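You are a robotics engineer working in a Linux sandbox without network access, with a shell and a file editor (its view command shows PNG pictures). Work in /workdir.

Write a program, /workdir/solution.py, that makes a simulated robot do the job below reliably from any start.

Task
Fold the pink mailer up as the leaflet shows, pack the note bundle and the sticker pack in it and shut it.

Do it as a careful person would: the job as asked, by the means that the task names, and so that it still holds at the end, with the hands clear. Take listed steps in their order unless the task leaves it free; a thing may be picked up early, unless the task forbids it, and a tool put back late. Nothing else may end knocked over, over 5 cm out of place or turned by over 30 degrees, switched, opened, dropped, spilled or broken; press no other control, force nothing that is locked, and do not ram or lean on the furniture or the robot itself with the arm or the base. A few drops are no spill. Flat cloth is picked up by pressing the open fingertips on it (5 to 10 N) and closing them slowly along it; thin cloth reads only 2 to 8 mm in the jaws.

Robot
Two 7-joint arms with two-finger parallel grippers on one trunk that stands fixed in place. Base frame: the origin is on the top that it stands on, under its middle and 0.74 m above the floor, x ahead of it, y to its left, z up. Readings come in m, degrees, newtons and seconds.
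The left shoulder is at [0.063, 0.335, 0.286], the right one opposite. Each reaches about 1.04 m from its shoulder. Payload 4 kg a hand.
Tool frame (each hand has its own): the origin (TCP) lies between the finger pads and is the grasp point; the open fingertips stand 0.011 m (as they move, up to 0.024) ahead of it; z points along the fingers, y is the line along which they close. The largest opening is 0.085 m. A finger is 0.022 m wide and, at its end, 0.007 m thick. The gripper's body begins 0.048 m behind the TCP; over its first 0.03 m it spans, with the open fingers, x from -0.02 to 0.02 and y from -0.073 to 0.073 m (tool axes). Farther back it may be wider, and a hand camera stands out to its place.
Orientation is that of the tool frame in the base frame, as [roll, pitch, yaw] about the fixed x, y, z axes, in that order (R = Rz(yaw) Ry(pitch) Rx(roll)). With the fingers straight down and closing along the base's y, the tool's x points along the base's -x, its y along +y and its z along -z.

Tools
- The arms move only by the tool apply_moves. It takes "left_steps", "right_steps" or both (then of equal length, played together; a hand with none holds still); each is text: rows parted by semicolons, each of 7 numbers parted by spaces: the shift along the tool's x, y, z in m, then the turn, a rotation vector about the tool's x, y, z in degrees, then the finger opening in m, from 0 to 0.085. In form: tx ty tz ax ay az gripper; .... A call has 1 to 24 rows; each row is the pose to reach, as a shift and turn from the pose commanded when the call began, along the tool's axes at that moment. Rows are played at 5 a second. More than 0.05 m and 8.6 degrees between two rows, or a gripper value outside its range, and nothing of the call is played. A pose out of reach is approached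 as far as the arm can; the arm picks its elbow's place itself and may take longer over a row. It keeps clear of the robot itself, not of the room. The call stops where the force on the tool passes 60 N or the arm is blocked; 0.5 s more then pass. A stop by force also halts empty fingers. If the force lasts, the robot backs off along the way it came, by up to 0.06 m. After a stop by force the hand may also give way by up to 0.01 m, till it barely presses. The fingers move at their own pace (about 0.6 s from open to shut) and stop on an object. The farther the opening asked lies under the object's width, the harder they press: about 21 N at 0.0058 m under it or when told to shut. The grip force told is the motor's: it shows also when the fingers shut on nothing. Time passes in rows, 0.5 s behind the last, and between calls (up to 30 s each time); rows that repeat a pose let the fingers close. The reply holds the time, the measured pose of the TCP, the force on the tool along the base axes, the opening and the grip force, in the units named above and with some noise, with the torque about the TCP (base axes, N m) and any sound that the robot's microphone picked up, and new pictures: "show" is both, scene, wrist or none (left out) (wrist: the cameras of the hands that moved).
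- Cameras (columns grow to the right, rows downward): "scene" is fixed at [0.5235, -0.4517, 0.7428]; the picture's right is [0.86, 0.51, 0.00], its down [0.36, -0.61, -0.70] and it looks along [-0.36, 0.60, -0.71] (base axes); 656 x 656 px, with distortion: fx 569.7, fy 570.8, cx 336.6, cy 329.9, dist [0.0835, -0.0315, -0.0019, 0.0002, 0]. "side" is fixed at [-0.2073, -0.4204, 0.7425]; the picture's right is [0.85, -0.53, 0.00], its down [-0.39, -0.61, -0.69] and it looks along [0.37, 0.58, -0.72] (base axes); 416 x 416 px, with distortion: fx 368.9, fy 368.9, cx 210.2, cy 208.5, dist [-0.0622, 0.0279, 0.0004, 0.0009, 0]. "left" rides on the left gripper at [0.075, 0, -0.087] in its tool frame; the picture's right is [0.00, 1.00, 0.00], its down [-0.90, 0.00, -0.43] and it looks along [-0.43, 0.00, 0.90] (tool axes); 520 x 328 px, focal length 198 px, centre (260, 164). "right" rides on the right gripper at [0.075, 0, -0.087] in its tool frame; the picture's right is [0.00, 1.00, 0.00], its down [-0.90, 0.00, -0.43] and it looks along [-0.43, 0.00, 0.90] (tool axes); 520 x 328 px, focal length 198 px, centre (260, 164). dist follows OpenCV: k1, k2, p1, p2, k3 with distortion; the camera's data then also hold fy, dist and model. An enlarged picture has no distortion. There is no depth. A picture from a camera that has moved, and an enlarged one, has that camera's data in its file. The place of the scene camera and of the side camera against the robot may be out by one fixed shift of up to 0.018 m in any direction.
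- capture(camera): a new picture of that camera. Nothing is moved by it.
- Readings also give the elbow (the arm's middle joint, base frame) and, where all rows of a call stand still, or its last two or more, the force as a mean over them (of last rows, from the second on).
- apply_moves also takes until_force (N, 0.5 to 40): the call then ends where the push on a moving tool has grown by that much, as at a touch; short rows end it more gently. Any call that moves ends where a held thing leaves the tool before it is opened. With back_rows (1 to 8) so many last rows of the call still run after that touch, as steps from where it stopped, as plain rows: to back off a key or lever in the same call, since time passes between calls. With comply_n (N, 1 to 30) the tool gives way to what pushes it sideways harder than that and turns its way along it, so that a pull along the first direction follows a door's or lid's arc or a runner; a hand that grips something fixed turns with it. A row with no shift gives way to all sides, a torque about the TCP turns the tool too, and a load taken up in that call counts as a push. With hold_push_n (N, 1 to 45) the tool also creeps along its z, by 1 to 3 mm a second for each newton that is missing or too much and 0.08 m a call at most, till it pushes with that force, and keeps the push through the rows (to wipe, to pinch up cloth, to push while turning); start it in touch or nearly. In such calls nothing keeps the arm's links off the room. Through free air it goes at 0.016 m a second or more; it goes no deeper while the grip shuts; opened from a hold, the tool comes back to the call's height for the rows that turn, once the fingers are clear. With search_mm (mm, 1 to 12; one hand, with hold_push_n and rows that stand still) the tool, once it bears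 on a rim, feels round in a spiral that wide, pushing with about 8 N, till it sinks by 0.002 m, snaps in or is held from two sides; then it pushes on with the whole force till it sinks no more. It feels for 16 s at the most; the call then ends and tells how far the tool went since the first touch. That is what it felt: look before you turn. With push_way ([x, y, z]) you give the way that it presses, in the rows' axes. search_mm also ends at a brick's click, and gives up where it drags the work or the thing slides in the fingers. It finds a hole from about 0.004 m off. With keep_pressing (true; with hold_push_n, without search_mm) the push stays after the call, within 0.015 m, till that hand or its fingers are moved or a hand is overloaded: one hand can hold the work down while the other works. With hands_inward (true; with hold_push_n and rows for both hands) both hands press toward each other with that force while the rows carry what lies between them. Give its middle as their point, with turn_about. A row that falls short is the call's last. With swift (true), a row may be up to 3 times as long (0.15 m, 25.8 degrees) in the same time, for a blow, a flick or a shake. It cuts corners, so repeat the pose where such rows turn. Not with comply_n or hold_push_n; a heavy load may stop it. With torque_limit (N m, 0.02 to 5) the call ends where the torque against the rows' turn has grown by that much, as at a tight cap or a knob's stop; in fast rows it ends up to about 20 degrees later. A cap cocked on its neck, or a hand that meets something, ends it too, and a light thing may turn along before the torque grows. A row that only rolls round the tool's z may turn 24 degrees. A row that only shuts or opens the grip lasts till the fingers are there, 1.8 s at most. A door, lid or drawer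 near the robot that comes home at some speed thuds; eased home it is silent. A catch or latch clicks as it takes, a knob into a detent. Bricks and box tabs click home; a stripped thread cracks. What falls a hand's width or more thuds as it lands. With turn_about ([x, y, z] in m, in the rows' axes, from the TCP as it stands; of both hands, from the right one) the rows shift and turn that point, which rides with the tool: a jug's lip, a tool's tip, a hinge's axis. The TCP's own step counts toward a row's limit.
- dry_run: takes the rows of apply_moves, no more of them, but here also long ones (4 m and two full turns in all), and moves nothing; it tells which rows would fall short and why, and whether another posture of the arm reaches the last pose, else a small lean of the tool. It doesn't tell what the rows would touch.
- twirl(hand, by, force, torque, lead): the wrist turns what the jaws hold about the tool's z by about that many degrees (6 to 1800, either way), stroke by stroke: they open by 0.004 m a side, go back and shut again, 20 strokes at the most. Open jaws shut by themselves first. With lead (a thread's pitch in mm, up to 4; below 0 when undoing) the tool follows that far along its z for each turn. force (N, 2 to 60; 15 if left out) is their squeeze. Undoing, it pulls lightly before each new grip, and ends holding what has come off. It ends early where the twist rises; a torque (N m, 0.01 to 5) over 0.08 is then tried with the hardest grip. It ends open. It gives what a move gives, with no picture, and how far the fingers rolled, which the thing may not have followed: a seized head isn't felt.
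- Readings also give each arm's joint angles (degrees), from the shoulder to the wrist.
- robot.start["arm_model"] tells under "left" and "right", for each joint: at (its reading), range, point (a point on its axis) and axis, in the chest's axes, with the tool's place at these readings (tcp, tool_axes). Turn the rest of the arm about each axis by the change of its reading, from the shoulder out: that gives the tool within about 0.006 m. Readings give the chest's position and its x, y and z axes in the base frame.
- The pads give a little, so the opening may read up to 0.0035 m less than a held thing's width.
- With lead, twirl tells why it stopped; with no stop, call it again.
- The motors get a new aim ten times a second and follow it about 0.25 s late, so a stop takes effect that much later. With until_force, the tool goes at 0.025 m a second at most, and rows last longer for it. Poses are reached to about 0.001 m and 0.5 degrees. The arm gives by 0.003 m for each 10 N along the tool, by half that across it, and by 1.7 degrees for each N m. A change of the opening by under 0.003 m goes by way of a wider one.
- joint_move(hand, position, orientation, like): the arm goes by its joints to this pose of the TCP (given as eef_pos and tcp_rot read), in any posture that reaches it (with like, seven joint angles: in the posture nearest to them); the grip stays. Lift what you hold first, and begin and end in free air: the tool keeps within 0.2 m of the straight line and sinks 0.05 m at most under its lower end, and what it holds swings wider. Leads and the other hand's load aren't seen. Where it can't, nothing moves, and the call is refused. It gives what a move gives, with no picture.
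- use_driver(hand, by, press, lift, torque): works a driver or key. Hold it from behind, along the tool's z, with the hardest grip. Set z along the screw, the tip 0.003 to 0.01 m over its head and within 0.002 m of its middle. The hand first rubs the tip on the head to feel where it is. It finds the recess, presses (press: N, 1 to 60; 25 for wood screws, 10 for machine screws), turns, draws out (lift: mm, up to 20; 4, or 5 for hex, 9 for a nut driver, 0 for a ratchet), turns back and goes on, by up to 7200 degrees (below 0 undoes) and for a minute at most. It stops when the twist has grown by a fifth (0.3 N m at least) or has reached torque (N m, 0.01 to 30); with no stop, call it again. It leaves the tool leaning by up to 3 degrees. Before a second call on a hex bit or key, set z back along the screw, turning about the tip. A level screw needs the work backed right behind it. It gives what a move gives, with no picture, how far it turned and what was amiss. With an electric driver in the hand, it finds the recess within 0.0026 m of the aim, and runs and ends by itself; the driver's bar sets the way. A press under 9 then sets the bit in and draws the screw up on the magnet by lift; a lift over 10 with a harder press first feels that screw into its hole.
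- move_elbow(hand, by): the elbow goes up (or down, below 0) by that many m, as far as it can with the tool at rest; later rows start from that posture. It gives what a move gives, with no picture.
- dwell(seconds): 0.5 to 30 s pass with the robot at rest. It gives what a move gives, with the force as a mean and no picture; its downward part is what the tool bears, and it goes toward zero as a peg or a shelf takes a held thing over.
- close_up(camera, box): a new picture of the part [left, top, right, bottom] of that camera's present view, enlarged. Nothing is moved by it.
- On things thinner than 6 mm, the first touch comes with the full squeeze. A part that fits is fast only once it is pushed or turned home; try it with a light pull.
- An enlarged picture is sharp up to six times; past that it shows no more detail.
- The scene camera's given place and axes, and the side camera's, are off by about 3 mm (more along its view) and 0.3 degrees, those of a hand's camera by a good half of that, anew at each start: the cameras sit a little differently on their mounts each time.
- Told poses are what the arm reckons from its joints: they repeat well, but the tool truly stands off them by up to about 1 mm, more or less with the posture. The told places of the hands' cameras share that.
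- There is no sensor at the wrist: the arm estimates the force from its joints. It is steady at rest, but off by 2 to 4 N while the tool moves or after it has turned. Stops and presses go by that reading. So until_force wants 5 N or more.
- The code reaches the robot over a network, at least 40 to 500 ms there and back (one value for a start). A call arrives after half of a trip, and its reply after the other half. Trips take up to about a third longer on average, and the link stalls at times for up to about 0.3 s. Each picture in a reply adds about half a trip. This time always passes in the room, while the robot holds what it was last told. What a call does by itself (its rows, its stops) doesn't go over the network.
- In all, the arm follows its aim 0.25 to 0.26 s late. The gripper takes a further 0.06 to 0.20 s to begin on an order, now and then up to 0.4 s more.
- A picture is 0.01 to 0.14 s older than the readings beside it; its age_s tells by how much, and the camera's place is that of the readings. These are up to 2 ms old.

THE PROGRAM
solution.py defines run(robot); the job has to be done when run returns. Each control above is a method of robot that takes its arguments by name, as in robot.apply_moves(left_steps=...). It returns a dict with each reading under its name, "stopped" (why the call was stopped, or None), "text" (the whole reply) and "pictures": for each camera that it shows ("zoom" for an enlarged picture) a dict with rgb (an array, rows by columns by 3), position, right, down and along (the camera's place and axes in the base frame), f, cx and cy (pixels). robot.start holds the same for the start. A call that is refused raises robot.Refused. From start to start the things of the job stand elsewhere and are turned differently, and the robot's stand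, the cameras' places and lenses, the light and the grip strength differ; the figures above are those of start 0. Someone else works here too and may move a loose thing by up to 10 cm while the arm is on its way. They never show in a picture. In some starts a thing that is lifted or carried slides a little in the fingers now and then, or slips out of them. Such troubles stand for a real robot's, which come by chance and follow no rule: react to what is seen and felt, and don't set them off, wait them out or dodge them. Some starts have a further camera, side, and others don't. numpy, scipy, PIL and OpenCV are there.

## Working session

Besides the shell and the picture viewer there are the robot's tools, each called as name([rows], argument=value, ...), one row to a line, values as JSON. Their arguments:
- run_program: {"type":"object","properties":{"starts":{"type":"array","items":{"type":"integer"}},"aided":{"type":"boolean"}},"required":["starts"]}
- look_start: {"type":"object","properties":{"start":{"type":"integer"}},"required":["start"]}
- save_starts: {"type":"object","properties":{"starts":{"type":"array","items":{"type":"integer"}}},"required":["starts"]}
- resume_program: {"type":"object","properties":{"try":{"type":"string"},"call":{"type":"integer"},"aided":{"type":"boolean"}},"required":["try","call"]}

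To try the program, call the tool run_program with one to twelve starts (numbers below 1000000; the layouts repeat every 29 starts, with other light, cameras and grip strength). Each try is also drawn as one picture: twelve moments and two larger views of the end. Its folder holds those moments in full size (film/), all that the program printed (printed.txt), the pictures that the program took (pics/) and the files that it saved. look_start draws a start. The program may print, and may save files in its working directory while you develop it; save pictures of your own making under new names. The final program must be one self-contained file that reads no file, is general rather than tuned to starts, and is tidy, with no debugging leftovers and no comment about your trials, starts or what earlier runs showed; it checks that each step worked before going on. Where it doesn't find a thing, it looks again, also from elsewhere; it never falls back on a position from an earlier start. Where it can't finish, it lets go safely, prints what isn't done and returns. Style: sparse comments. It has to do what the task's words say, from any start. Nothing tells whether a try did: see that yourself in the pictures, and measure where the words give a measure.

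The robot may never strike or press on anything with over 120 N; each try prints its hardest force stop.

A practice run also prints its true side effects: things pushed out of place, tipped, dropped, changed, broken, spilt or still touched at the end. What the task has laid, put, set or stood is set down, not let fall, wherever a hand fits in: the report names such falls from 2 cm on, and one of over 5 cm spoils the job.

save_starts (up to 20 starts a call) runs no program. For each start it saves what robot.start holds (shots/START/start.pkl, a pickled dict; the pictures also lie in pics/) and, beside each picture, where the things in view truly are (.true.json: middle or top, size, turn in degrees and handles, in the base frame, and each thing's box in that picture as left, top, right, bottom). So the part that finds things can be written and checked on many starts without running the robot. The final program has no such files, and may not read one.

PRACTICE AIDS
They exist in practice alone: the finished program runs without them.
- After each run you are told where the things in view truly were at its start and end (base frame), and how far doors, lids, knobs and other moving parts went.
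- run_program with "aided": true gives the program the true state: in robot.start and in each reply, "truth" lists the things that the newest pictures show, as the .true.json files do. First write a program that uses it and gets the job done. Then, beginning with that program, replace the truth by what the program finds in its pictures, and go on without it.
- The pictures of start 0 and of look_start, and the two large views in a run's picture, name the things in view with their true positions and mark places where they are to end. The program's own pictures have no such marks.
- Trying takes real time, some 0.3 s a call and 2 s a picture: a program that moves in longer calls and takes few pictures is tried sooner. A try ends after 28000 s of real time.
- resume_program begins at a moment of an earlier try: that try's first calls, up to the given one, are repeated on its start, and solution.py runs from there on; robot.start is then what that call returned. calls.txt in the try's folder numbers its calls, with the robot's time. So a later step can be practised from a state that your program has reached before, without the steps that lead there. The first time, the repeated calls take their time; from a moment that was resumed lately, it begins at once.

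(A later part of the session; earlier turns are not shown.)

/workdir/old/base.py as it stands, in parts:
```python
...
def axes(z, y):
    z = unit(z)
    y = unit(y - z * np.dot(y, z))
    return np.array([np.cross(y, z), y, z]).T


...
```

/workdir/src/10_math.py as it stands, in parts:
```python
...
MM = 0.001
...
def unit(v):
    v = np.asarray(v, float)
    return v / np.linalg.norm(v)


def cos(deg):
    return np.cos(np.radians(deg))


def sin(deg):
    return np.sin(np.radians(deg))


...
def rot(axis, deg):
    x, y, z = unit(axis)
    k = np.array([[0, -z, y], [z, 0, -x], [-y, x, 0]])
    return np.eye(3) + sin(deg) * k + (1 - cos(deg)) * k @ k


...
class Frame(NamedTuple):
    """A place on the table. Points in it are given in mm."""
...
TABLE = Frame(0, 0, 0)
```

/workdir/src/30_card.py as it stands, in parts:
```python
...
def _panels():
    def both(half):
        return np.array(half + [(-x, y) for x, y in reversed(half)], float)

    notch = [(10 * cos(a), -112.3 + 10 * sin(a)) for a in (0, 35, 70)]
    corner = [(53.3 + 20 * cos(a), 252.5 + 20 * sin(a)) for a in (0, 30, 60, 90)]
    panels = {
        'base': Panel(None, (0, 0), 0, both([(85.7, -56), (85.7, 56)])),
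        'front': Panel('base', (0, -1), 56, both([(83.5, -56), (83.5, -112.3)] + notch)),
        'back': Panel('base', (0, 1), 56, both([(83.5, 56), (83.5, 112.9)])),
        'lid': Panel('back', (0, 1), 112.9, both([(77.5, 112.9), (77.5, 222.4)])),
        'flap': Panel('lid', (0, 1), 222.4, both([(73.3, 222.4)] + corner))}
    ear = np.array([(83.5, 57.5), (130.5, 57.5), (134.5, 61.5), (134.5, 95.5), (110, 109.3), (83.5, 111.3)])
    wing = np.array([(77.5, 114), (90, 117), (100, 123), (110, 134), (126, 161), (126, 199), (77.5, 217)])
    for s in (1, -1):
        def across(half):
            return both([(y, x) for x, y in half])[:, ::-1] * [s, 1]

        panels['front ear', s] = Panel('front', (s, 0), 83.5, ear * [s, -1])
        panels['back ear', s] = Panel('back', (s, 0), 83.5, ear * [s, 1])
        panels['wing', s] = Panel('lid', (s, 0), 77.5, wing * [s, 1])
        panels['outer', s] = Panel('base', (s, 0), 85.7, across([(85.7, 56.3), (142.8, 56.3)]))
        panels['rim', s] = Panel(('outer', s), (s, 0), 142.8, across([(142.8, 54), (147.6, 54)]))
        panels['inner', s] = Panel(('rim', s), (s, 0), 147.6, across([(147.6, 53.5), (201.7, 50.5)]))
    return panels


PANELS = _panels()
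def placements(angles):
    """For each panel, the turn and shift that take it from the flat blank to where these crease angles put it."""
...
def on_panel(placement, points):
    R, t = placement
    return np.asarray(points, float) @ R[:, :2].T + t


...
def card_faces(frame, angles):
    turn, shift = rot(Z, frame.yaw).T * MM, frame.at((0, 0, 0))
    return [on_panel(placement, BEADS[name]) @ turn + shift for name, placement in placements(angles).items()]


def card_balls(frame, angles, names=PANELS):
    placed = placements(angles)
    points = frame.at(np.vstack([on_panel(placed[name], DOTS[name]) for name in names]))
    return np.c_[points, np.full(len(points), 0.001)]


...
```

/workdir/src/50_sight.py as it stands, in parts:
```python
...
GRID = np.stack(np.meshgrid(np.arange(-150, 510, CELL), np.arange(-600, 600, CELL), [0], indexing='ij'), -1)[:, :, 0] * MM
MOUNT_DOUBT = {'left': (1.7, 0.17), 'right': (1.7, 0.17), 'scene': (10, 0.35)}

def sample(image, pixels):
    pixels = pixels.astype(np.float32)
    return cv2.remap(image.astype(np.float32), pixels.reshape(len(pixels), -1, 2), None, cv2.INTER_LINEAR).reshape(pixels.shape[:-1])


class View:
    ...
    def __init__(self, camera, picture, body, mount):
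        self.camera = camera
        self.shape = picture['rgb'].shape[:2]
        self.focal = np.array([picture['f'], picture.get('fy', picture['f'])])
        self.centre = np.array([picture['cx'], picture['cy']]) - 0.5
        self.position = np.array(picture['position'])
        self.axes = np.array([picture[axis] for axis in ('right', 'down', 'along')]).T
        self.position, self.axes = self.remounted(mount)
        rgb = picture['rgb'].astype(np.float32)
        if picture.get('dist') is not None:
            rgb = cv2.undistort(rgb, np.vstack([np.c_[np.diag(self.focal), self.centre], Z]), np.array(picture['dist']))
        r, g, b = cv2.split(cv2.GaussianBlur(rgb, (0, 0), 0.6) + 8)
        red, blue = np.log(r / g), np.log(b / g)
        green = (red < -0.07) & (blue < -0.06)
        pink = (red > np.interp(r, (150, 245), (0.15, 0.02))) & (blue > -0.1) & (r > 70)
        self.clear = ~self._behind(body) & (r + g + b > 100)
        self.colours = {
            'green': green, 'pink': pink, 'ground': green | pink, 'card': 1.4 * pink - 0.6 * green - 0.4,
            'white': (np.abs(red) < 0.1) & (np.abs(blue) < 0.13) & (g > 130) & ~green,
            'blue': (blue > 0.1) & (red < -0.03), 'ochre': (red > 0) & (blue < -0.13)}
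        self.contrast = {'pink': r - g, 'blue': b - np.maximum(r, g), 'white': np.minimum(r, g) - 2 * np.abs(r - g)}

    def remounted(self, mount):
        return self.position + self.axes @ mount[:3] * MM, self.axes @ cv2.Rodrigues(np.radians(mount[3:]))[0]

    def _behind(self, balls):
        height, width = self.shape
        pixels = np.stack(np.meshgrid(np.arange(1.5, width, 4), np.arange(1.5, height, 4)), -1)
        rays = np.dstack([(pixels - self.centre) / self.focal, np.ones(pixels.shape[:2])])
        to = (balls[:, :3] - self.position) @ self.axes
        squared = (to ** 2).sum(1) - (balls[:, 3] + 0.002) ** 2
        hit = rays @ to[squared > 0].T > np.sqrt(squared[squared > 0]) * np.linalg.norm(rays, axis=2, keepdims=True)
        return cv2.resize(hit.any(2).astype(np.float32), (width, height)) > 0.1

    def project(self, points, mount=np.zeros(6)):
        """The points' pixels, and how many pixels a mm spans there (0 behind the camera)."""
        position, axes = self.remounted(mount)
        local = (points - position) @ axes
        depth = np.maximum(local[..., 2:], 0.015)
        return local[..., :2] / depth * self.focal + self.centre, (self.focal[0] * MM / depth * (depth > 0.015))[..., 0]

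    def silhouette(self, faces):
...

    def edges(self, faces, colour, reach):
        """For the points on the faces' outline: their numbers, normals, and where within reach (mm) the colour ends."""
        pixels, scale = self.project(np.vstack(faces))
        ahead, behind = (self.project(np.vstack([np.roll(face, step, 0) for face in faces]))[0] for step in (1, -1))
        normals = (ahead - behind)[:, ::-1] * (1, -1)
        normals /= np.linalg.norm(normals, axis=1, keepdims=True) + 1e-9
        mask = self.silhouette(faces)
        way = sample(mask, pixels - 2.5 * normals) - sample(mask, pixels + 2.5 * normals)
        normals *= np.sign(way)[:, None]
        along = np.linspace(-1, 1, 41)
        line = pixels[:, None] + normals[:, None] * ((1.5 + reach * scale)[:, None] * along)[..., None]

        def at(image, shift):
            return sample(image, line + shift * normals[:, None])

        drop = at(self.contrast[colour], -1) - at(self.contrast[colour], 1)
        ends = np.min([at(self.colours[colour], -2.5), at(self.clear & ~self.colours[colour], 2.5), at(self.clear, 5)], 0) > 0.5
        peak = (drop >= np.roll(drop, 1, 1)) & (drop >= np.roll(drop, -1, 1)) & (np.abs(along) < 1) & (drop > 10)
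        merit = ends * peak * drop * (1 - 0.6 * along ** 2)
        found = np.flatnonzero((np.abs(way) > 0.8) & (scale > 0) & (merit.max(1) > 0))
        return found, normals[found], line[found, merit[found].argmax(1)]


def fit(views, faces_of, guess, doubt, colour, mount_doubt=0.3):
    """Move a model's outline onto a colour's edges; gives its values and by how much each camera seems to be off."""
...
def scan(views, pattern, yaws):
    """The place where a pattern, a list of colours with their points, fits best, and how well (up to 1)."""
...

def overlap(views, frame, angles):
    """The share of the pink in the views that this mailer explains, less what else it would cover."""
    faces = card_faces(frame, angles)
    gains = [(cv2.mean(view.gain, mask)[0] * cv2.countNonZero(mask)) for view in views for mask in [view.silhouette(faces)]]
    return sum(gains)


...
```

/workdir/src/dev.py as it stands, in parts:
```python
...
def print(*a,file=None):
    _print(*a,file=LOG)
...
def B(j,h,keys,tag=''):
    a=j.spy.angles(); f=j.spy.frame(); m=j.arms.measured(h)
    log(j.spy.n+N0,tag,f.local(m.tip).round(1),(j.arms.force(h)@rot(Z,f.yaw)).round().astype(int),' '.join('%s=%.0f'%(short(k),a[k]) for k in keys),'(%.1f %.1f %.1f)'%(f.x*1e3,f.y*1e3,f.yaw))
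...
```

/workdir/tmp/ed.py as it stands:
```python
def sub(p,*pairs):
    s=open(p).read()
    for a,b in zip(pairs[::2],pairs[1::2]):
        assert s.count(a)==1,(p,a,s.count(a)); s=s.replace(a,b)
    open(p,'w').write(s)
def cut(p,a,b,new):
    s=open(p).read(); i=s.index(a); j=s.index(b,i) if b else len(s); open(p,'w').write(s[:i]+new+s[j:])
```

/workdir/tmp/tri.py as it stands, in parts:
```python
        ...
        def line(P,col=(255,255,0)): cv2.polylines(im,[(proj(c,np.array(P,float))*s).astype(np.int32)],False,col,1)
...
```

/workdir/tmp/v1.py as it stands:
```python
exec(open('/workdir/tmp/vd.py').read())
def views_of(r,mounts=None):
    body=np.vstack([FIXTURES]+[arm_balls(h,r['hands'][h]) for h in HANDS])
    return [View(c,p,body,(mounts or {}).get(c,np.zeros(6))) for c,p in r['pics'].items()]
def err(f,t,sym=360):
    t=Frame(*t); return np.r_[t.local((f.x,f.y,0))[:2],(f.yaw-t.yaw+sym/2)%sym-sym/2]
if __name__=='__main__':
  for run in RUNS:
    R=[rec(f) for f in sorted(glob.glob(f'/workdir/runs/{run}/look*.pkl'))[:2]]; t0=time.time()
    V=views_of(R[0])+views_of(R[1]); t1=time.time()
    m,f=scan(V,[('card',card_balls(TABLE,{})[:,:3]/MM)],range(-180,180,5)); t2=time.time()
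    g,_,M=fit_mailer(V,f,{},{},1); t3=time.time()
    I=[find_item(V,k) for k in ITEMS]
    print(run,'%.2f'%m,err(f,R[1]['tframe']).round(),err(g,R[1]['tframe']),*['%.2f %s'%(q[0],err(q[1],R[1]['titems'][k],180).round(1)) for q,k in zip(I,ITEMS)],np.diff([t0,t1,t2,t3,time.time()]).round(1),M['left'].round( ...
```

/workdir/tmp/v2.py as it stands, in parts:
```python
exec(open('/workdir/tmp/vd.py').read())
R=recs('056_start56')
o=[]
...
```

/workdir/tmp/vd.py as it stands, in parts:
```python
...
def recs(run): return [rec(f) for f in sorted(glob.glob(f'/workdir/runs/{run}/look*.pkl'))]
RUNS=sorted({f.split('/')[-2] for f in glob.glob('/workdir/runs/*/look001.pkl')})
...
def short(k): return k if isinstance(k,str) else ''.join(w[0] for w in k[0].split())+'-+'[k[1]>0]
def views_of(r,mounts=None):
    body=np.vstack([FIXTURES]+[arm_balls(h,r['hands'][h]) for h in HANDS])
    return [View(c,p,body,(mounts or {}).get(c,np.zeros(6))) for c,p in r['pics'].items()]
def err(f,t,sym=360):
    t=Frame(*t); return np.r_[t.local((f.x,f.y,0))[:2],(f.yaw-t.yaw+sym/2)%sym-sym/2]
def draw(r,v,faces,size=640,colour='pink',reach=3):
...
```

View /workdir/tmp/m.png

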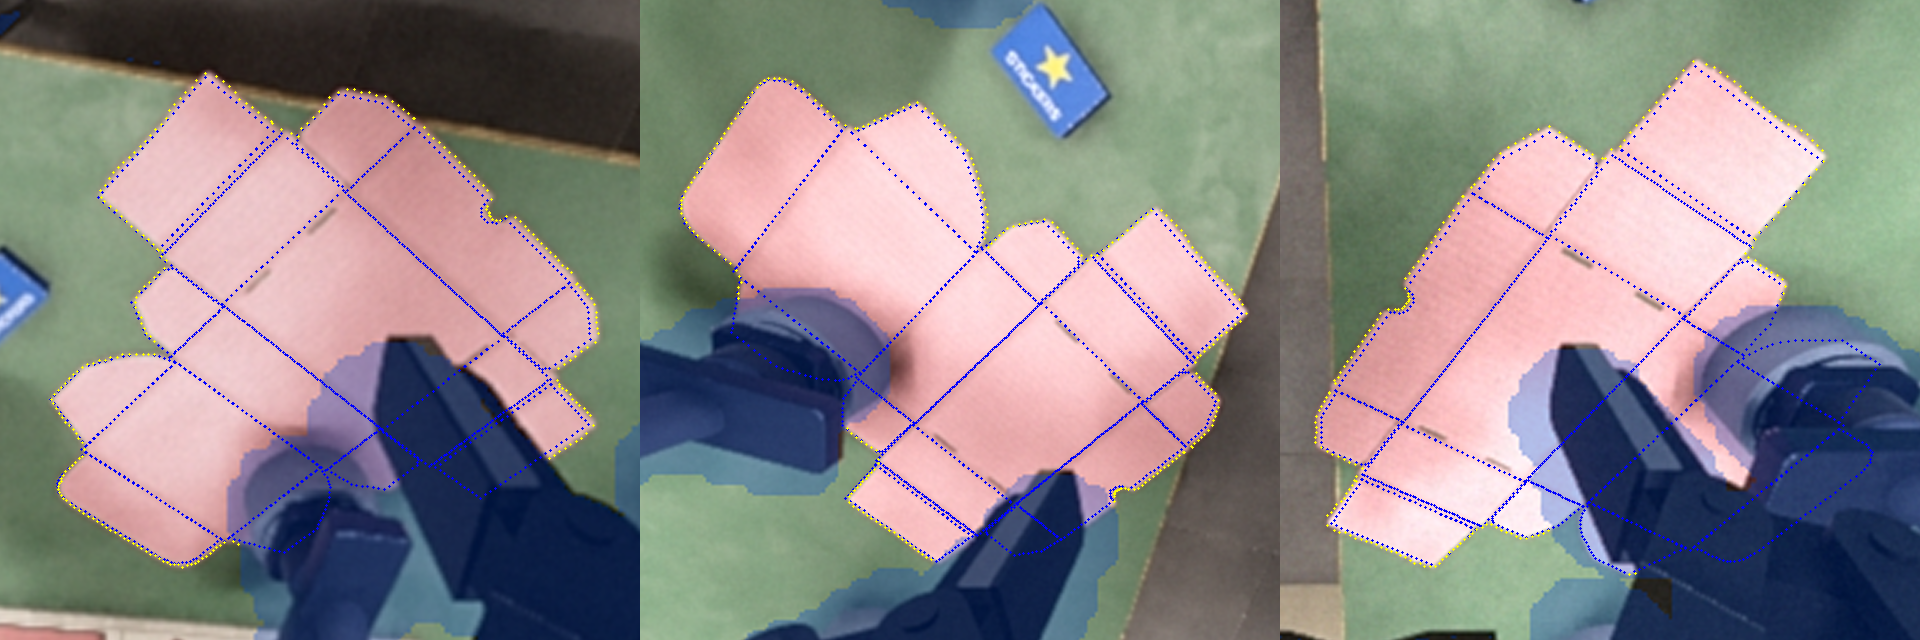

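```bash
cd /workdir && cat > tmp/v3.py <<'EOF'
exec(open('/workdir/tmp/vd.py').read())
lab=[]
for name,p in PANELS.items():
    c=p.outline
    for i,(a,b) in enumerate(zip(c,np.roll(c,-1,0))):
        m=np.abs((a+b)/2).round().astype(int); lab+=[((name if isinstance(name,str) else name[0]).replace('front ','').replace('back ',''),*m.tolist())]*(int(np.linalg.norm(b-a)/5)+1)
D={}; per={}
for run in ['050_start30','050_start51','050_start58','056_start32','056_start56','056_start57','047_start42']:
    for r in recs(run):
        faces=card_faces(Frame(*r['tframe']),r['tangles']); P=np.vstack(faces)
        for v in views_of(r)[:2]:
            f,n,t=v.edges(faces,'pink',4); px,sc=v.project(P[f]); e=((t-px)*n).sum(1)
            for i,a,s in zip(f,e,sc): D.setdefault((lab[i],P[i,2]>0.004),[]).append((a,s)); per.setdefault((run,v.camera),[]).append((a,s))
def reg(A):
    A=np.array(A); far=A[A[:,1]<0.7]; near=A[A[:,1]>1.2]
    return '%5d far %.2f px (%.1f mm) near %.2f px (%.1f mm)'%(len(A),*[np.median(x) if len(x)>20 else np.nan for B in (far,near) for x in (B[:,0],B[:,0]/B[:,1])])
for k in sorted(D):
    if len(D[k])>500: print(k,reg(D[k]))
for k in per: print(k,reg(per[k]))
EOF
python3 tmp/v3.py | sed 's/np.True_/up/; s/np.False_/flat/'
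```

```text
(('back', 0, 113), up)   634 far 0.43 px (0.6 mm) near 0.00 px (0.0 mm)
(('back', 84, 84), up)  1176 far 1.39 px (2.2 mm) near 1.42 px (0.7 mm)
(('base', 0, 56), flat)  2767 far 1.09 px (2.1 mm) near 1.79 px (1.3 mm)
(('base', 86, 0), flat)  1733 far 0.96 px (1.6 mm) near 4.80 px (3.2 mm)
(('ear', 84, 84), up)  3278 far 0.98 px (1.6 mm) near 1.04 px (0.7 mm)
(('ear', 97, 110), flat)  1451 far 0.57 px (1.1 mm) near 1.94 px (1.3 mm)
(('ear', 97, 110), up)   948 far -0.20 px (-0.3 mm) near -1.34 px (-0.7 mm)
(('ear', 107, 58), flat)  1608 far 1.53 px (2.6 mm) near 1.94 px (1.0 mm)
(('ear', 122, 102), flat)  1587 far 0.57 px (1.1 mm) near 2.04 px (1.5 mm)
(('ear', 122, 102), up)   788 far -0.21 px (-0.3 mm) near -0.61 px (-0.2 mm)
(('ear', 134, 78), flat)  1987 far 0.76 px (1.5 mm) near 3.04 px (2.3 mm)
(('ear', 134, 78), up)   867 far 0.75 px (1.3 mm) near 3.98 px (1.9 mm)
(('flap', 0, 272), flat)   946 far 1.11 px (2.3 mm) near 3.96 px (2.6 mm)
(('flap', 73, 237), flat)   762 far 0.51 px (1.0 mm) near 0.68 px (0.5 mm)
(('front', 0, 56), flat)  2597 far 1.11 px (2.3 mm) near 1.81 px (1.3 mm)
(('front', 47, 112), flat)  1609 far 1.01 px (2.0 mm) near 2.05 px (1.5 mm)
(('front', 47, 112), up)  3712 far 0.19 px (0.3 mm) near -1.24 px (-0.8 mm)
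(('front', 84, 84), up)  2281 far 0.65 px (1.2 mm) near 0.00 px (0.0 mm)
(('inner', 175, 52), flat)  6472 far 0.57 px (1.0 mm) near 0.73 px (0.5 mm)
(('inner', 202, 0), flat)  5236 far 1.45 px (2.7 mm) near 3.82 px (2.9 mm)
(('lid', 0, 113), up)   528 far 0.42 px (0.6 mm) near 0.00 px (0.0 mm)
(('outer', 86, 0), flat)  1768 far 0.82 px (1.6 mm) near 5.05 px (3.2 mm)
(('outer', 114, 56), flat)  3015 far 0.62 px (1.3 mm) near 1.64 px (0.9 mm)
(('outer', 114, 56), up)  2218 far 0.97 px (1.6 mm) near 3.18 px (2.1 mm)
(('outer', 143, 0), up)  1433 far 0.00 px (0.0 mm) near -4.40 px (-2.9 mm)
(('rim', 143, 0), up)  1404 far -0.18 px (-0.3 mm) near -4.55 px (-2.9 mm)
(('wing', 95, 120), up)   511 far 0.55 px (1.0 mm) near nan px (nan mm)
(('wing', 102, 208), flat)  1280 far 0.94 px (1.9 mm) near 1.95 px (1.5 mm)
(('wing', 105, 128), flat)   511 far -0.17 px (-0.4 mm) near -0.57 px (-0.4 mm)
(('wing', 105, 128), up)   596 far 0.50 px (1.0 mm) near 0.00 px (0.0 mm)
(('wing', 118, 148), flat)  1057 far 0.38 px (0.7 mm) near 0.99 px (0.8 mm)
(('wing', 118, 148), up)   937 far 0.71 px (1.2 mm) near 1.56 px (1.1 mm)
(('wing', 126, 180), flat)  1052 far 0.60 px (1.1 mm) near 1.62 px (1.3 mm)
(('wing', 126, 180), up)   877 far nan px (nan mm) near 1.51 px (1.0 mm)
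('050_start30', 'left')  5132 far 0.99 px (1.9 mm) near 1.98 px (1.3 mm)
('050_start30', 'right')  5374 far -0.17 px (-0.3 mm) near 2.06 px (1.5 mm)
('050_start51', 'left')  5379 far 0.39 px (0.7 mm) near 0.96 px (0.7 mm)
('050_start51', 'right')  6262 far 0.79 px (1.3 mm) near 0.00 px (0.0 mm)
('050_start58', 'left')  4087 far 0.95 px (1.7 mm) near 0.00 px (0.0 mm)
('050_start58', 'right')  4882 far 0.18 px (0.3 mm) near 0.00 px (0.0 mm)
('056_start32', 'left')  5098 far 0.59 px (1.0 mm) near 0.44 px (0.3 mm)
('056_start32', 'right')  5130 far 0.00 px (0.0 mm) near 0.44 px (0.3 mm)
('056_start56', 'left')  4787 far 1.23 px (2.2 mm) near 2.14 px (1.2 mm)
('056_start56', 'right')  5369 far 1.42 px (2.6 mm) near 2.86 px (2.1 mm)
('056_start57', 'left')  4628 far 0.84 px (1.6 mm) near 2.30 px (1.7 mm)
('056_start57', 'right')  5208 far 0.82 px (1.6 mm) near 1.17 px (0.8 mm)
('047_start42', 'left')  4157 far 0.51 px (1.0 mm) near 1.59 px (1.3 mm)
('047_start42', 'right')  3178 far 0.77 px (1.4 mm) near 2.31 px (1.6 mm)
```

```bash
cd /workdir && python3 - <<'EOF'
exec(open('/workdir/tmp/ed.py').read())
sub('src/30_card.py','(201.7, 50.5)','(203.2, 50.5)','(53.3 + 20 * cos(a), 252.5 + 20 * sin(a))','(53 + 20 * cos(a), 253.5 + 20 * sin(a))','(83.5, 57.5), (130.5, 57.5), (134.5, 61.5), (134.5, 95.5)','(83.5, 57), (131, 57), (135, 61), (135, 95.5)')
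sub('src/50_sight.py',"line[found, merit[found].argmax(1)]","line[found, merit[found].argmax(1)] - (FRINGE[colour] * scale[:, None] * normals)[found]",
"MOUNT_DOUBT = {","FRINGE = {'pink': 1.2, 'white': 0.5, 'blue': 0.0}\nMOUNT_DOUBT = {")
sub('tmp/v1.py','for run in RUNS:',"for run in ['050_start30','050_start51','050_start58','056_start32','056_start56','056_start57','047_start42']:")
EOF
python3 tmp/v1.py
```

```text
050_start30 0.79 [11.  4. -2.] [-1.07  0.31 -0.  ] 0.84 [ 0.6 -2.1 -0.1] 0.81 [-1.7 -1.  -0. ] [0.2 0.4 0.3 0.8] [-1.9  0.8  2.8  0.1  0.   0. ] [ 5.3  6.3 -3.6]
050_start51 0.77 [-8.  1.  1.] [0.35 0.04 0.04] 0.82 [-1.1  1.8  0.1] 0.80 [-1.8 -0.4 -0.7] [0.1 0.3 0.2 0.8] [ 0.1  0.1 -1.9 -0.   0.1 -0. ] [ 1.9  3.3 -7.3]
050_start58 0.79 [-3.  2. -0.] [-0.35  0.74  0.04] 0.83 [-0.5 -1.1 -0.3] 0.80 [ 2.1  0.8 -1.2] [0.1 0.3 0.3 0.9] [-1.6  0.2  2.1  0.   0.1  0.1] [4.9 7.6 2.6]
056_start32 0.86 [ 1. -1.  1.] [-0.91 -0.07 -0.17] 0.86 [ 0.4 -0.3 -0.4] 0.66 [ 0.2  0.  -0. ] [0.1 0.3 0.3 0.9] [-0.9  0.5 -1.  -0.1 -0.1  0.2] [-0.8  9.   9.4]
056_start56 0.78 [-0. -2.  1.] [ 0.62 -1.29  0.05] 0.75 [ 1.4  1.3 -0.3] 0.80 [-1.9  1.   1.5] [0.1 0.4 0.3 0.9] [-0.5  1.   1.9  0.1 -0.2 -0. ] [-0.1  0.1  6.3]
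056_start57 0.73 [ 2. -1.  1.] [ 0.73 -0.46 -0.04] 0.84 [-0.1  1.8 -0. ] 0.85 [-1.5 -0.7  0.7] [0.1 0.4 0.3 1. ] [ 1.7  1.2  2.4 -0.  -0.1  0.1] [0.3 1.5 8.9]
047_start42 0.83 [3. 2. 1.] [ 1.05  0.44 -0.04] 0.89 [ 1.3  1.8 -0. ] 0.79 [-2.1 -1.6 -0.2] [0.1 0.3 0.3 0.9] [ 1.   0.6  0.2 -0.   0.   0.1] [-1.9  6.5 -5.3]
```

```bash
cd /workdir && python3 - <<'EOF'
exec(open('/workdir/tmp/ed.py').read())
cut('src/50_sight.py','    def edges(self','        along = np.linspace','''    def outline(self, faces):
        """The numbers of those of the faces' points that show on their outline, and the outward normals there."""
        pixels, scale = self.project(np.vstack(faces))
        ahead, behind = (self.project(np.vstack([np.roll(face, step, 0) for face in faces]))[0] for step in (1, -1))
        normals = (ahead - behind)[:, ::-1] * (1, -1)
        normals /= np.linalg.norm(normals, axis=1, keepdims=True) + 1e-9
        mask = self.silhouette(faces)
        way = sample(mask, pixels - 2.5 * normals) - sample(mask, pixels + 2.5 * normals)
        shown = np.minimum(sample(self.clear, pixels - 2.5 * normals), sample(self.clear, pixels + 6 * normals)) > 0.5
        numbers = np.flatnonzero((np.abs(way) > 0.8) & (scale > 0) & shown)
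        return numbers, (normals * np.sign(way)[:, None])[numbers]

    def edges(self, faces, colour, reach):
        """Those points of the outline that have the colour's edge within reach (mm), their normals and that edge."""
        numbers, normals = self.outline(faces)
        pixels, scale = self.project(np.vstack(faces)[numbers])
        fringe = FRINGE[colour] * scale[:, None] * normals
''')
sub('src/50_sight.py',"return sample(image, line + shift * normals[:, None])","return sample(image, line + (fringe + shift * normals)[:, None])",
"        found = np.flatnonzero((np.abs(way) > 0.8) & (scale > 0) & (merit.max(1) > 0))\n        return found, normals[found], line[found, merit[found].argmax(1)] - (FRINGE[colour] * scale[:, None] * normals)[found]",
"        found = np.flatnonzero(merit.max(1) > 0)\n        return numbers[found], normals[found], line[found, merit[found].argmax(1)]",
"    pixels = pixels.astype(np.float32)\n","    if not pixels.size:\n        return np.zeros(pixels.shape[:-1])\n    pixels = pixels.astype(np.float32)\n",
"np.min([at(self.colours[colour], -2.5), at(self.clear & ~self.colours[colour], 2.5), at(self.clear, 5)], 0) > 0.5","np.minimum(at(self.colours[colour], -2.5), at(self.clear & ~self.colours[colour], 2.5)) > 0.5")
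cut('src/50_sight.py','def overlap(',None,'''def cover(views, frame, angles):
    """The pink area (square mm, in all views) that this mailer explains, less what else it would cover."""
    faces, total = card_faces(frame, angles), 0.0
    for view in views:
        span = max(np.linalg.norm(view.position - frame.at((0, 0, 0))), 0.15) / MM / view.focal[0]
        total += span ** 2 * view.colours['card'][(view.silhouette(faces) > 0) & view.clear].sum()
    return total


def support(views, faces, colour):
    """The share of an outline that lies on the colour's edge."""
    return sum(len(view.edges(faces, colour, 1.5)[0]) for view in views) / (sum(len(view.outline(faces)[0]) for view in views) + 10)


def fit_mailer(views, frame, angles, doubts, mount_doubt=0.3):
    def unpack(values):
        return Frame(*values[:3]), {**angles, **dict(zip(doubts, values[3:]))}

    values, mounts = fit(views, lambda values: card_faces(*unpack(values)), [*frame, *(angles.get(name, 0) for name in doubts)],
                         [0.02, 0.02, 8, *doubts.values()], 'pink', mount_doubt)
    return (*unpack(values), mounts)


def settle(views, frame, angles, doubts):
    """Fit the mailer, try the doubtful creases all through their range, and fit it again."""
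    frame = fit_mailer(views, frame, angles, doubts)[0]
    angles, guess = dict(angles), angles
    for name in 2 * [name for name in PANELS if doubts.get(name, 0) > 10]:
        def merit(angle):
            return cover(views, frame, {**angles, name: angle}) - 25 * min(abs(angle - guess.get(name, 0)), 25)

        angles[name] = max([guess.get(name, 0), *range(-48 if name == 'lid' else 0, 105, 8)], key=merit)
    if angles != guess or True:
        frame, angles, _ = fit_mailer(views, frame, angles, doubts)
    return cover(views, frame, angles), frame, angles


''')
EOF
cat > tmp/v4.py <<'EOF'
exec(open('/workdir/tmp/vd.py').read())
def calib(R):
    V=views_of(R[0])+views_of(R[1]); m,f=scan(V,[('card',card_balls(TABLE,{})[:,:3]/MM)],range(-180,180,5)); return fit_mailer(V,f,{},{},1)[2]
for run in sys.argv[1:]:
    R=recs(run); M=calib(R); print('##',run)
    for i,r in enumerate(R):
        if i<2: continue
        t0=time.time(); V=views_of(r,M); A=r['angles']; pl=placements(A)
        doubts={n:20 if n in r['unsure'] else 3 for n in PANELS if n!='base' and (n in r['unsure'] or on_panel(pl[n],PANELS[n].outline)[:,2].max()>6)}
        c,f,a=settle(V,Frame(*r['frame']),A,doubts); T=r['tangles']
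        print(i,r['tag'].replace('/achieve','').replace('/main','').replace('arrive','A').replace('inspect','I')[:16],err(f,r['tframe']).round(1),'%.2f'%support(V,card_faces(f,a),'pink'),' '.join('%s%s=%.0f(%.0f)'%('*'*(n in r['unsure']),short(n),a[n],T[n]) for n in doubts if n in T and abs(a[n]-T[n])>3),'%.0fs'%(time.time()-t0))
EOF
python3 tmp/v4.py 056_start56
```

```text
## 056_start56
2 A/move_item/clea [ 0.6 -1.2 -0. ] 0.43  0s
3 I [ 0.3 -1.5  0.1] 0.68  0s
4 A/pin/raise_fron [ 0.3 -0.6 -0. ] 0.54  0s
5 I [ 0.6 -1.   0.1] 0.63 fe-=-5(-13) 0s
6 A/carry_blank [ 1.8 -0.1  0.2] 0.59  0s
7 I [2.  0.1 0.2] 0.55  0s
8 A/pin/raise_back [0.7 0.3 0. ] 0.43  0s
9 I [1.4 0.4 0.1] 0.55 *flap=23(18) be+=-1(-10) be-=-5(-10) 1s
10 A/carry_blank [-1.2  0.4  0.1] 0.51 be+=-6(-10) 0s
11 I [-0.5 -1.6  0. ] 0.76 w+=-4(0) 0s
12 A/pin/fold_ears [-1.  -1.   0.1] 0.54 back=82(77) lid=-29(-25) be-=-6(-10) 0s
13 I [-0.3 -1.3  0.1] 0.73 *fe-=86(70) *be-=98(89) 0s
14 A/pin/fold_ears [ 0.2 -1.6 -0.1] 0.42  0s
15 I [-0.3 -1.7  0.1] 0.70 *fe+=81(71) *be+=98(89) be-=93(89) 0s
16 A/pin/roll_side [ 0.3 -1.   0.1] 0.50  0s
17 roll_side [ 0.6 -0.9  0.2] 0.35 fe+=71(88) 0s
18 I [-0.2 -2.2 -0.1] 0.78 lid=-20(-24) *fe+=85(90) *be+=85(90) *o+=93(90) *r+=51(89) 1s
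19 A/pin/roll_side [ 0.4 -0.9  0.1] 0.54  0s
20 roll_side [ 1.2 -1.3 -0.1] 0.51 fe-=71(88) 0s
21 I [ 0.1 -2.4 -0.1] 0.80 back=87(91) lid=-18(-24) fe+=86(90) be+=85(90) w+=4(0) r+=82(88) *fe-=85(90) *be-=84(90) w-=3(0) *r-=52(87) 1s
22 A/move_item/pack [16.7  0.2  0.8] 0.37  0s
23 I [-0.1 -2.7 -0.1] 0.77 back=87(91) lid=-18(-24) be+=86(90) w+=4(0) r+=82(88) be-=86(90) w-=4(0) r-=83(87) 0s
24 A/move_item/pack [-1.1 -0.5  0.8] 0.35  0s
25 I [ 0.2 -3.3 -0.1] 0.75 front=90(87) back=86(91) lid=-18(-24) be+=86(90) w+=5(0) fe-=86(90) be-=86(90) w-=4(0) r-=80(87) 1s
26 A/lower_lid [-0.1 -2.5 -0.1] 0.61 front=91(87) be+=86(90) be-=86(90) 0s
27 I [-0.2 -1.7  0.3] 0.66 fe+=86(90) fe-=86(90) 1s
28 A/pin/tuck_flap [-0.3 -1.1 -0.1] 0.42 o-=94(90) 0s
29 tuck_flap [ 0.2 -1.4  0.1] 0.62  1s
30 I [-0.3 -2.5  0. ] 0.75 front=91(87) r+=86(90) r-=81(87) 1s
```

```bash
cd /workdir && cat >> tmp/vd.py <<'EOF'
def calib(R):
    V=views_of(R[0])+views_of(R[1]); m,f=scan(V,[('card',card_balls(TABLE,{})[:,:3]/MM)],range(-180,180,5)); return fit_mailer(V,f,{},{},1)[2]
EOF
cat > tmp/v2.py <<'EOF'
exec(open('/workdir/tmp/vd.py').read())
R=recs(sys.argv[1]); M=calib(R); o=[]
for a in sys.argv[2:]:
    r=R[int(a[:-1])]; o.append(draw(r,views_of(r,M)['lrs'.index(a[-1])],card_faces(Frame(*r['tframe']),r['tangles']),size=600,reach=5))
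while len(o)%3: o.append(o[0]*0)
cv2.imwrite('m.png',np.vstack([np.hstack(o[i:i+3]) for i in range(0,len(o),3)]))
EOF
python3 tmp/v2.py 056_start56 15l 21r 22s 30l 30s 17l
```

```text
(no output)
```

View /workdir/tmp/m.png

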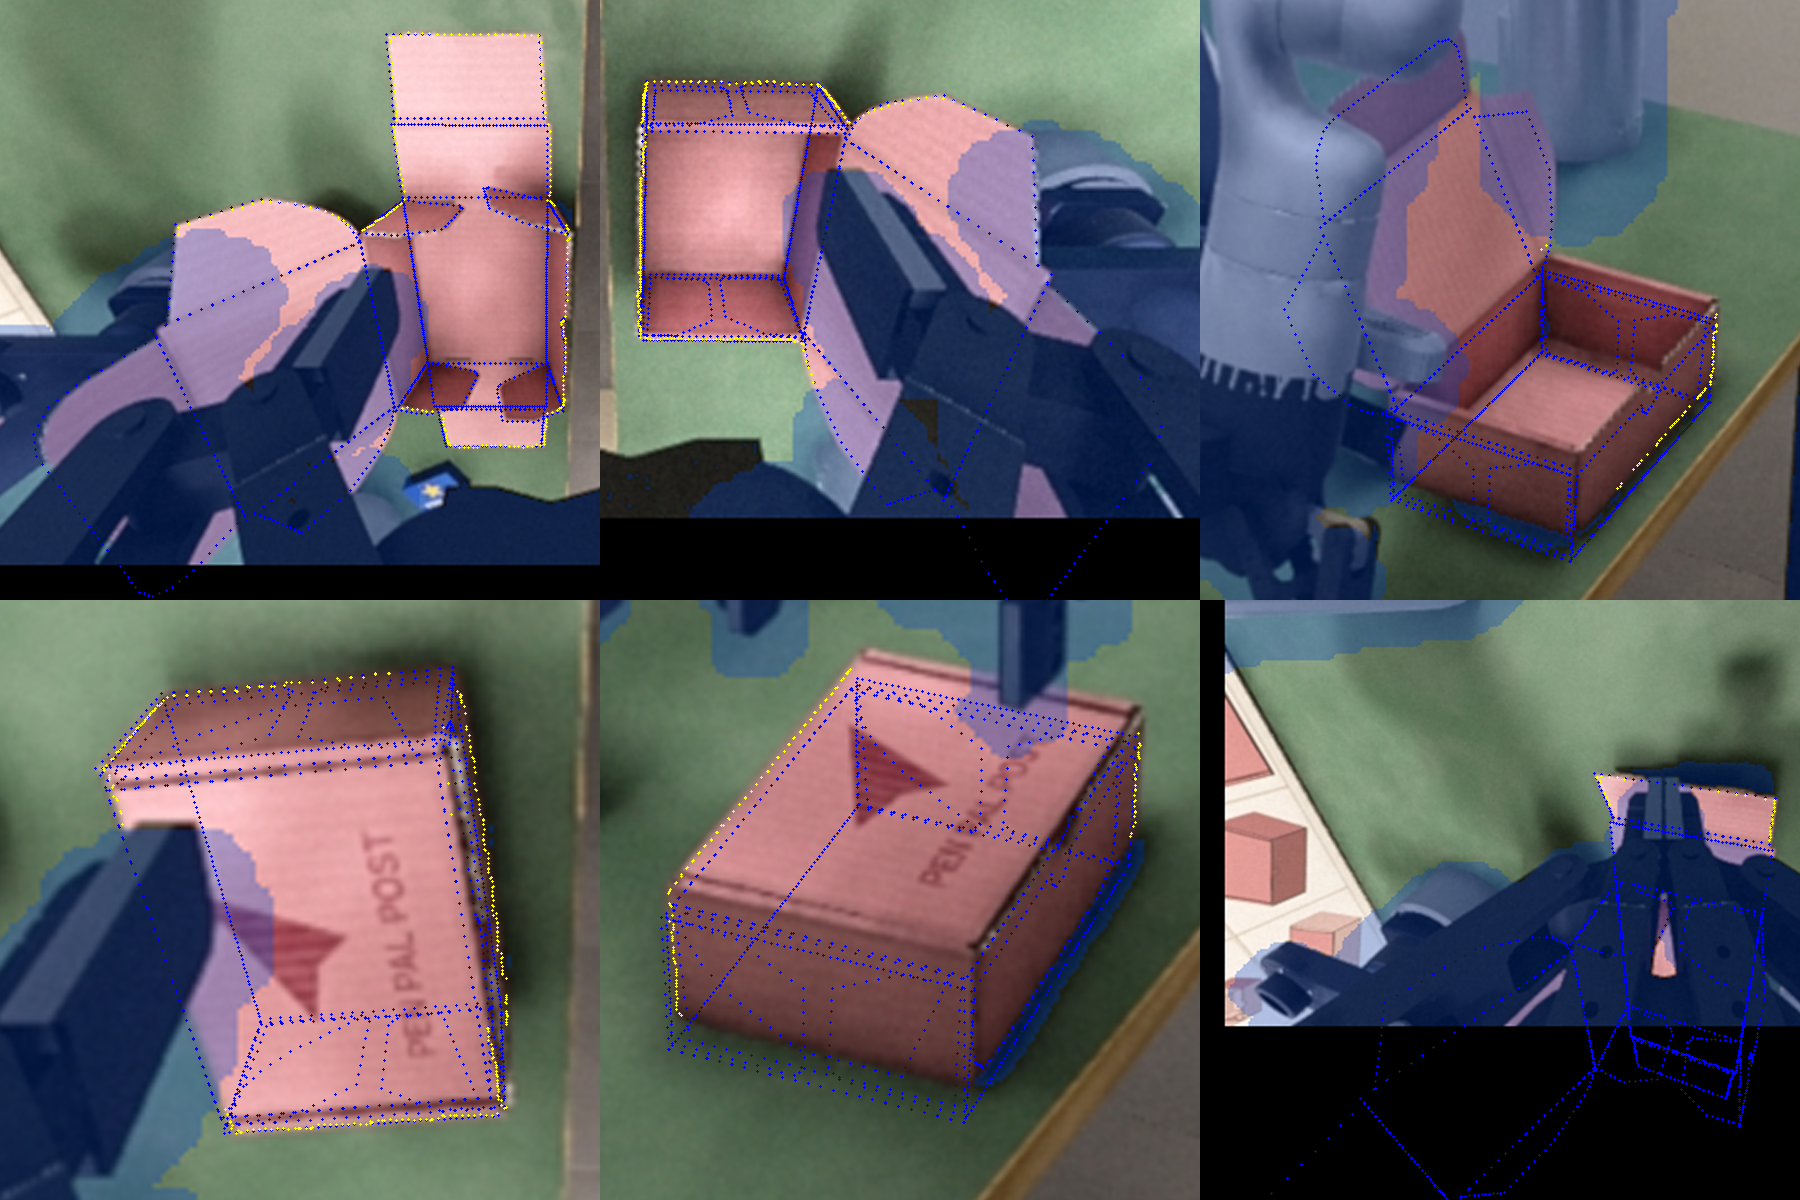

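```bash
cd /workdir && python3 - <<'EOF'
exec(open('/workdir/tmp/ed.py').read())
sub('src/50_sight.py',"& (blue > -0.1) & (r > 70)\n        self.clear = ~self._behind(body) & (r + g + b > 100)",
"& (blue > -0.06 - 0.2 * red) & (r > 50)\n        self.clear = ~self._behind(body) | green & (red < -0.12) & (g > 75) | pink & (red > 0.18) & (r > 120)","(balls[:, 3] + 0.002)","(balls[:, 3] + 0.004)")
open('src/50_sight.py','a').write('''def find_mailer(views, angles, yaws):
    return scan(views, [('card', card_balls(TABLE, angles)[:, :3] / MM)], yaws)


def calibrate(views, frame):
    """How each camera truly sits on its mount, from where the views show the flat blank."""
    mounts = {camera: np.zeros(6) for camera in MOUNT_DOUBT}
    fixed = [view for view in views if view.camera == 'scene']
    shift = (frame.at((0, 0, 0)) - find_mailer(fixed, {}, [frame.yaw])[1].at((0, 0, 0))) / MM
    if np.linalg.norm(shift) < 60:
        mounts['scene'][:2] = (shift @ fixed[0].axes)[:2]
    for view in fixed:
        view.position, view.axes = view.remounted(mounts['scene'])
    return {camera: mounts[camera] + mount for camera, mount in fit_mailer(views, frame, {}, {}, 1)[2].items()}


''')
cut('tmp/vd.py','def calib(R)',None,'''def calib(R):
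    V=views_of(R[0])+views_of(R[1]); H=[v for v in V if v.camera!='scene']; m,f=find_mailer(H,{},range(-180,180,5)); f=fit_mailer(H,f,{},{},1)[0]; return calibrate(V,f)
''')
cut('tmp/v4.py','def calib(R)','for run in','')
sub('tmp/v4.py',"print('##',run)","print('##',run,(views_of(R[0])[2].axes@M['scene'][:3]).round(1))")
EOF
python3 tmp/v4.py 056_start56
```

```text
## 056_start56 [ 9.5 -8.8 -7.5]
2 A/move_item/clea [ 0.7 -1.1  0. ] 0.96  0s
3 I [ 0.3 -1.5  0.1] 0.98  0s
4 A/pin/raise_fron [ 0.5 -0.6  0. ] 0.94  0s
5 I [ 0.7 -1.   0.1] 0.97 fe-=-9(-13) 0s
6 A/carry_blank [ 1.5 -0.1  0.2] 0.94  0s
7 I [1.9 0.2 0.2] 0.92  0s
8 A/pin/raise_back [1.1 0.4 0.1] 0.95  0s
9 I [1.3 0.6 0.1] 0.89 *flap=23(18) be+=-4(-10) 1s
10 A/carry_blank [-0.6  0.5  0.1] 0.89  0s
11 I [-0.5 -1.6 -0. ] 0.97  0s
12 A/pin/fold_ears [-1.2 -0.9  0.1] 0.90 lid=-29(-25) 0s
13 I [-0.2 -1.3  0. ] 0.97 *fe-=87(70) *be-=99(89) 1s
14 A/pin/fold_ears [ 0.7 -1.4 -0. ] 0.93  0s
15 I [-0.2 -1.8  0. ] 0.98 *fe+=80(71) *be+=97(89) be-=92(89) 0s
16 A/pin/roll_side [ 0.5 -1.2  0.1] 0.94  0s
17 roll_side [ 0.5 -1.1  0.1] 0.97 fe+=71(88) 0s
18 I [-0.4 -2.1 -0.1] 0.98 lid=-21(-24) *fe+=85(90) *be+=85(90) *r+=52(89) 1s
19 A/pin/roll_side [ 0.2 -1.2 -0. ] 0.95  0s
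20 roll_side [ 0.4 -1.3 -0. ] 0.93 fe-=71(88) 0s
21 I [-0.1 -2.4 -0.2] 0.98 back=87(91) lid=-19(-24) flap=21(18) fe+=86(90) be+=86(90) w+=4(0) r+=82(88) *fe-=85(90) *be-=83(90) w-=4(0) *r-=54(87) 1s
22 A/move_item/pack [ 1.9 -1.1 -0.1] 0.95 r+=83(88) 0s
23 I [-0.1 -2.6 -0.1] 0.98 back=87(91) lid=-19(-24) fe+=86(90) be+=86(90) w+=4(0) r+=78(88) fe-=86(90) be-=85(90) w-=3(0) r-=83(87) 0s
24 A/move_item/pack [-2.  -1.4 -0.2] 0.96 r+=84(88) fe-=85(90) be-=86(90) 0s
25 I [ 0.1 -3.1 -0.2] 0.98 back=87(91) lid=-18(-24) fe+=86(90) be+=86(90) w+=4(0) r+=83(88) fe-=85(90) be-=85(90) w-=4(0) r-=80(87) 0s
26 A/lower_lid [-0.2 -1.9 -0.4] 0.96 front=90(87) be+=86(90) r+=82(88) fe-=86(90) be-=86(90) 0s
27 I [-0.3 -1.7  0.1] 0.97 fe+=86(90) fe-=85(90) 1s
28 A/pin/tuck_flap [-0.1 -1.  -0.1] 0.94 fe-=84(90) 0s
29 tuck_flap [ 0.1 -1.4  0. ] 0.96 be+=86(91) fe-=86(90) 1s
30 I [-0.4 -2.3 -0. ] 0.98 front=91(87) *flap=85(89) r+=80(90) r-=82(87) 1s
```

```bash
cd /workdir && cat > tmp/v3.py <<'EOF'
exec(open('/workdir/tmp/vd.py').read())
lab=[]; OUT=[]; PN=[]
for name,p in PANELS.items():
    c=p.outline
    for i,(a,b) in enumerate(zip(c,np.roll(c,-1,0))):
        m=np.abs((a+b)/2).round().astype(int); k=int(np.linalg.norm(b-a)/5)+1; o=unit((b-a)[::-1]*(1,-1)); o*=1 if cv2.pointPolygonTest(c.astype(np.float32),tuple((a+b)/2+o*.3),False)<0 else -1
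        lab+=[((name if isinstance(name,str) else name[0]),*m.tolist())]*k; OUT+=[o]*k; PN+=[name]*k
L=sorted(set(lab)); rows=[]; y=[]; w=[]; runs=['050_start30','050_start51','050_start58','056_start32','056_start56','056_start57','047_start42']; N=len(L)+3+12*len(runs); info=[]
for ri,run in enumerate(runs):
    R=recs(run); M=calib(R)
    for r in R:
        if not r['tag'].startswith(('surv','insp')): continue
        F=Frame(*r['tframe']); faces=card_faces(F,r['tangles']); P=np.vstack(faces); pl=placements(r['tangles'])
        for ci,v in enumerate(views_of(r,M)[:2]):
            f,n,t=v.edges(faces,'pink',3); px,sc=v.project(P[f]); e=((t-px)*n).sum(1)/sc+FRINGE['pink']
            d=lambda D,m=np.zeros(6):((v.project(P[f]+D*MM,m)[0]-px)*n).sum(1)/sc
            Rz=rot(Z,F.yaw); O=np.array([Rz@pl[PN[i]][0][:,:2]@OUT[i] for i in f]).reshape(-1,3); Nn=np.array([Rz@pl[PN[i]][0][:,2] for i in f]).reshape(-1,3)
            A=np.zeros((len(f),N)); A[np.arange(len(f)),[L.index(lab[i]) for i in f]]=np.abs(d(O)); A[:,len(L)]=np.abs(d(Nn)); A[:,len(L)+1]=1/sc; A[:,len(L)+2]=d(Z)
            for k in range(6): A[:,len(L)+3+12*ri+6*ci+k]=d(0,np.eye(6)[k]*(1.7 if k<3 else .17))
            rows.append(A); y.append(e); info+=[(lab[i],P[i,2]>0.004) for i in f]
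A=np.vstack(rows); y=np.concatenate(y); x=np.zeros(N)
for it in range(8):
    W=1/(1+(y-A@x)**2/.5); x=np.linalg.solve((A.T*W)@A+np.eye(N)*2,(A.T*W)@y)
print('thick,px,z',x[len(L):len(L)+3],'rms',np.median(np.abs(y-A@x))*1.48)
print([(*k,round(float(x[i]),1)) for i,k in enumerate(L) if (A[:,i]**2).sum()>150])
print(x[len(L)+3:].reshape(-1,12)*np.tile([1.7]*3+[.17]*3,2))
res=y-A@x; D={}
for k,e in zip(info,res): D.setdefault(k,[]).append(e)
print([(*k[0],int(k[1]),round(float(np.median(e)),1)) for k,e in sorted(D.items()) if len(e)>200 and abs(np.median(e))>.3])
EOF
python3 tmp/v3.py
```

```text
thick,px,z [-0.27  0.49 -0.43] rms 0.8033089786600792
[('back', 0, 113, 0.8), ('back', 84, 84, 2.3), ('back ear', 84, 84, 2.6), ('back ear', 97, 110, -0.2), ('back ear', 122, 102, -0.1), ('back ear', 135, 78, 0.3), ('base', 0, 56, 0.8), ('base', 86, 0, 0.1), ('flap', 0, 274, 0.9), ('flap', 58, 272, 0.6), ('flap', 67, 267, 0.2), ('flap', 72, 258, 0.3), ('flap', 73, 238, 0.4), ('front', 6, 105, -0.4), ('front', 9, 109, -1.0), ('front', 47, 112, 0.2), ('front ear', 84, 84, 0.3), ('front ear', 97, 110, -0.1), ('front ear', 122, 102, 0.0), ('front ear', 135, 78, 0.2), ('inner', 148, 0, 2.4), ('inner', 175, 52, 0.3), ('inner', 203, 0, 0.7), ('lid', 0, 113, 0.5), ('lid', 78, 168, 0.1), ('outer', 86, 0, 0.4), ('outer', 114, 56, 0.7), ('outer', 143, 0, -0.2), ('rim', 143, 0, -0.1), ('rim', 148, 0, 1.0), ('wing', 95, 120, -0.8), ('wing', 102, 208, 1.5), ('wing', 105, 128, -0.9), ('wing', 118, 148, 0.1), ('wing', 126, 180, 0.4)]
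[[ 0.68 -0.34 -0.4   0.08 -0.1   0.07  0.53  0.18 -0.25 -0.07 -0.09  0.  ]
 [ 0.32  1.72 -0.72  0.15 -0.03  0.08 -0.25 -0.44 -0.    0.    0.06 -0.11]
 [ 0.91 -0.28  0.92 -0.   -0.12  0.08 -1.49 -1.08 -0.17 -0.11  0.09  0.09]
 [ 0.4  -0.4   0.03 -0.09 -0.02 -0.1  -1.94 -0.63  0.01 -0.08  0.17 -0.01]
 [-1.31  0.94 -0.38  0.1  -0.02  0.19  1.12 -0.01  0.14 -0.03  0.   -0.07]
 [-0.92  1.3   0.12  0.05  0.04  0.03  1.07 -0.39 -0.18 -0.02  0.01 -0.13]
 [ 0.23 -0.74 -0.51 -0.   -0.01  0.    0.32  0.45  0.49 -0.03 -0.08  0.01]]
[('back', 84, 84, 1, 0.6), ('back ear', 97, 110, 1, -0.9), ('back ear', 122, 102, 0, 0.3), ('back ear', 122, 102, 1, -0.7), ('flap', 0, 274, 1, -0.3), ('front', 0, 56, 0, 1.0), ('front', 0, 103, 1, -0.5), ('front', 6, 105, 1, -0.4), ('front', 9, 109, 1, -0.5), ('front', 47, 112, 0, 0.3), ('front', 47, 112, 1, -0.6), ('front ear', 97, 110, 0, 0.3), ('front ear', 97, 110, 1, -0.7), ('front ear', 107, 57, 0, 0.3), ('front ear', 122, 102, 1, -0.8), ('inner', 148, 0, 1, 0.3), ('rim', 148, 0, 0, -1.0), ('rim', 148, 0, 1, 1.9), ('wing', 95, 120, 0, -0.5), ('wing', 102, 208, 1, -0.9)]
```

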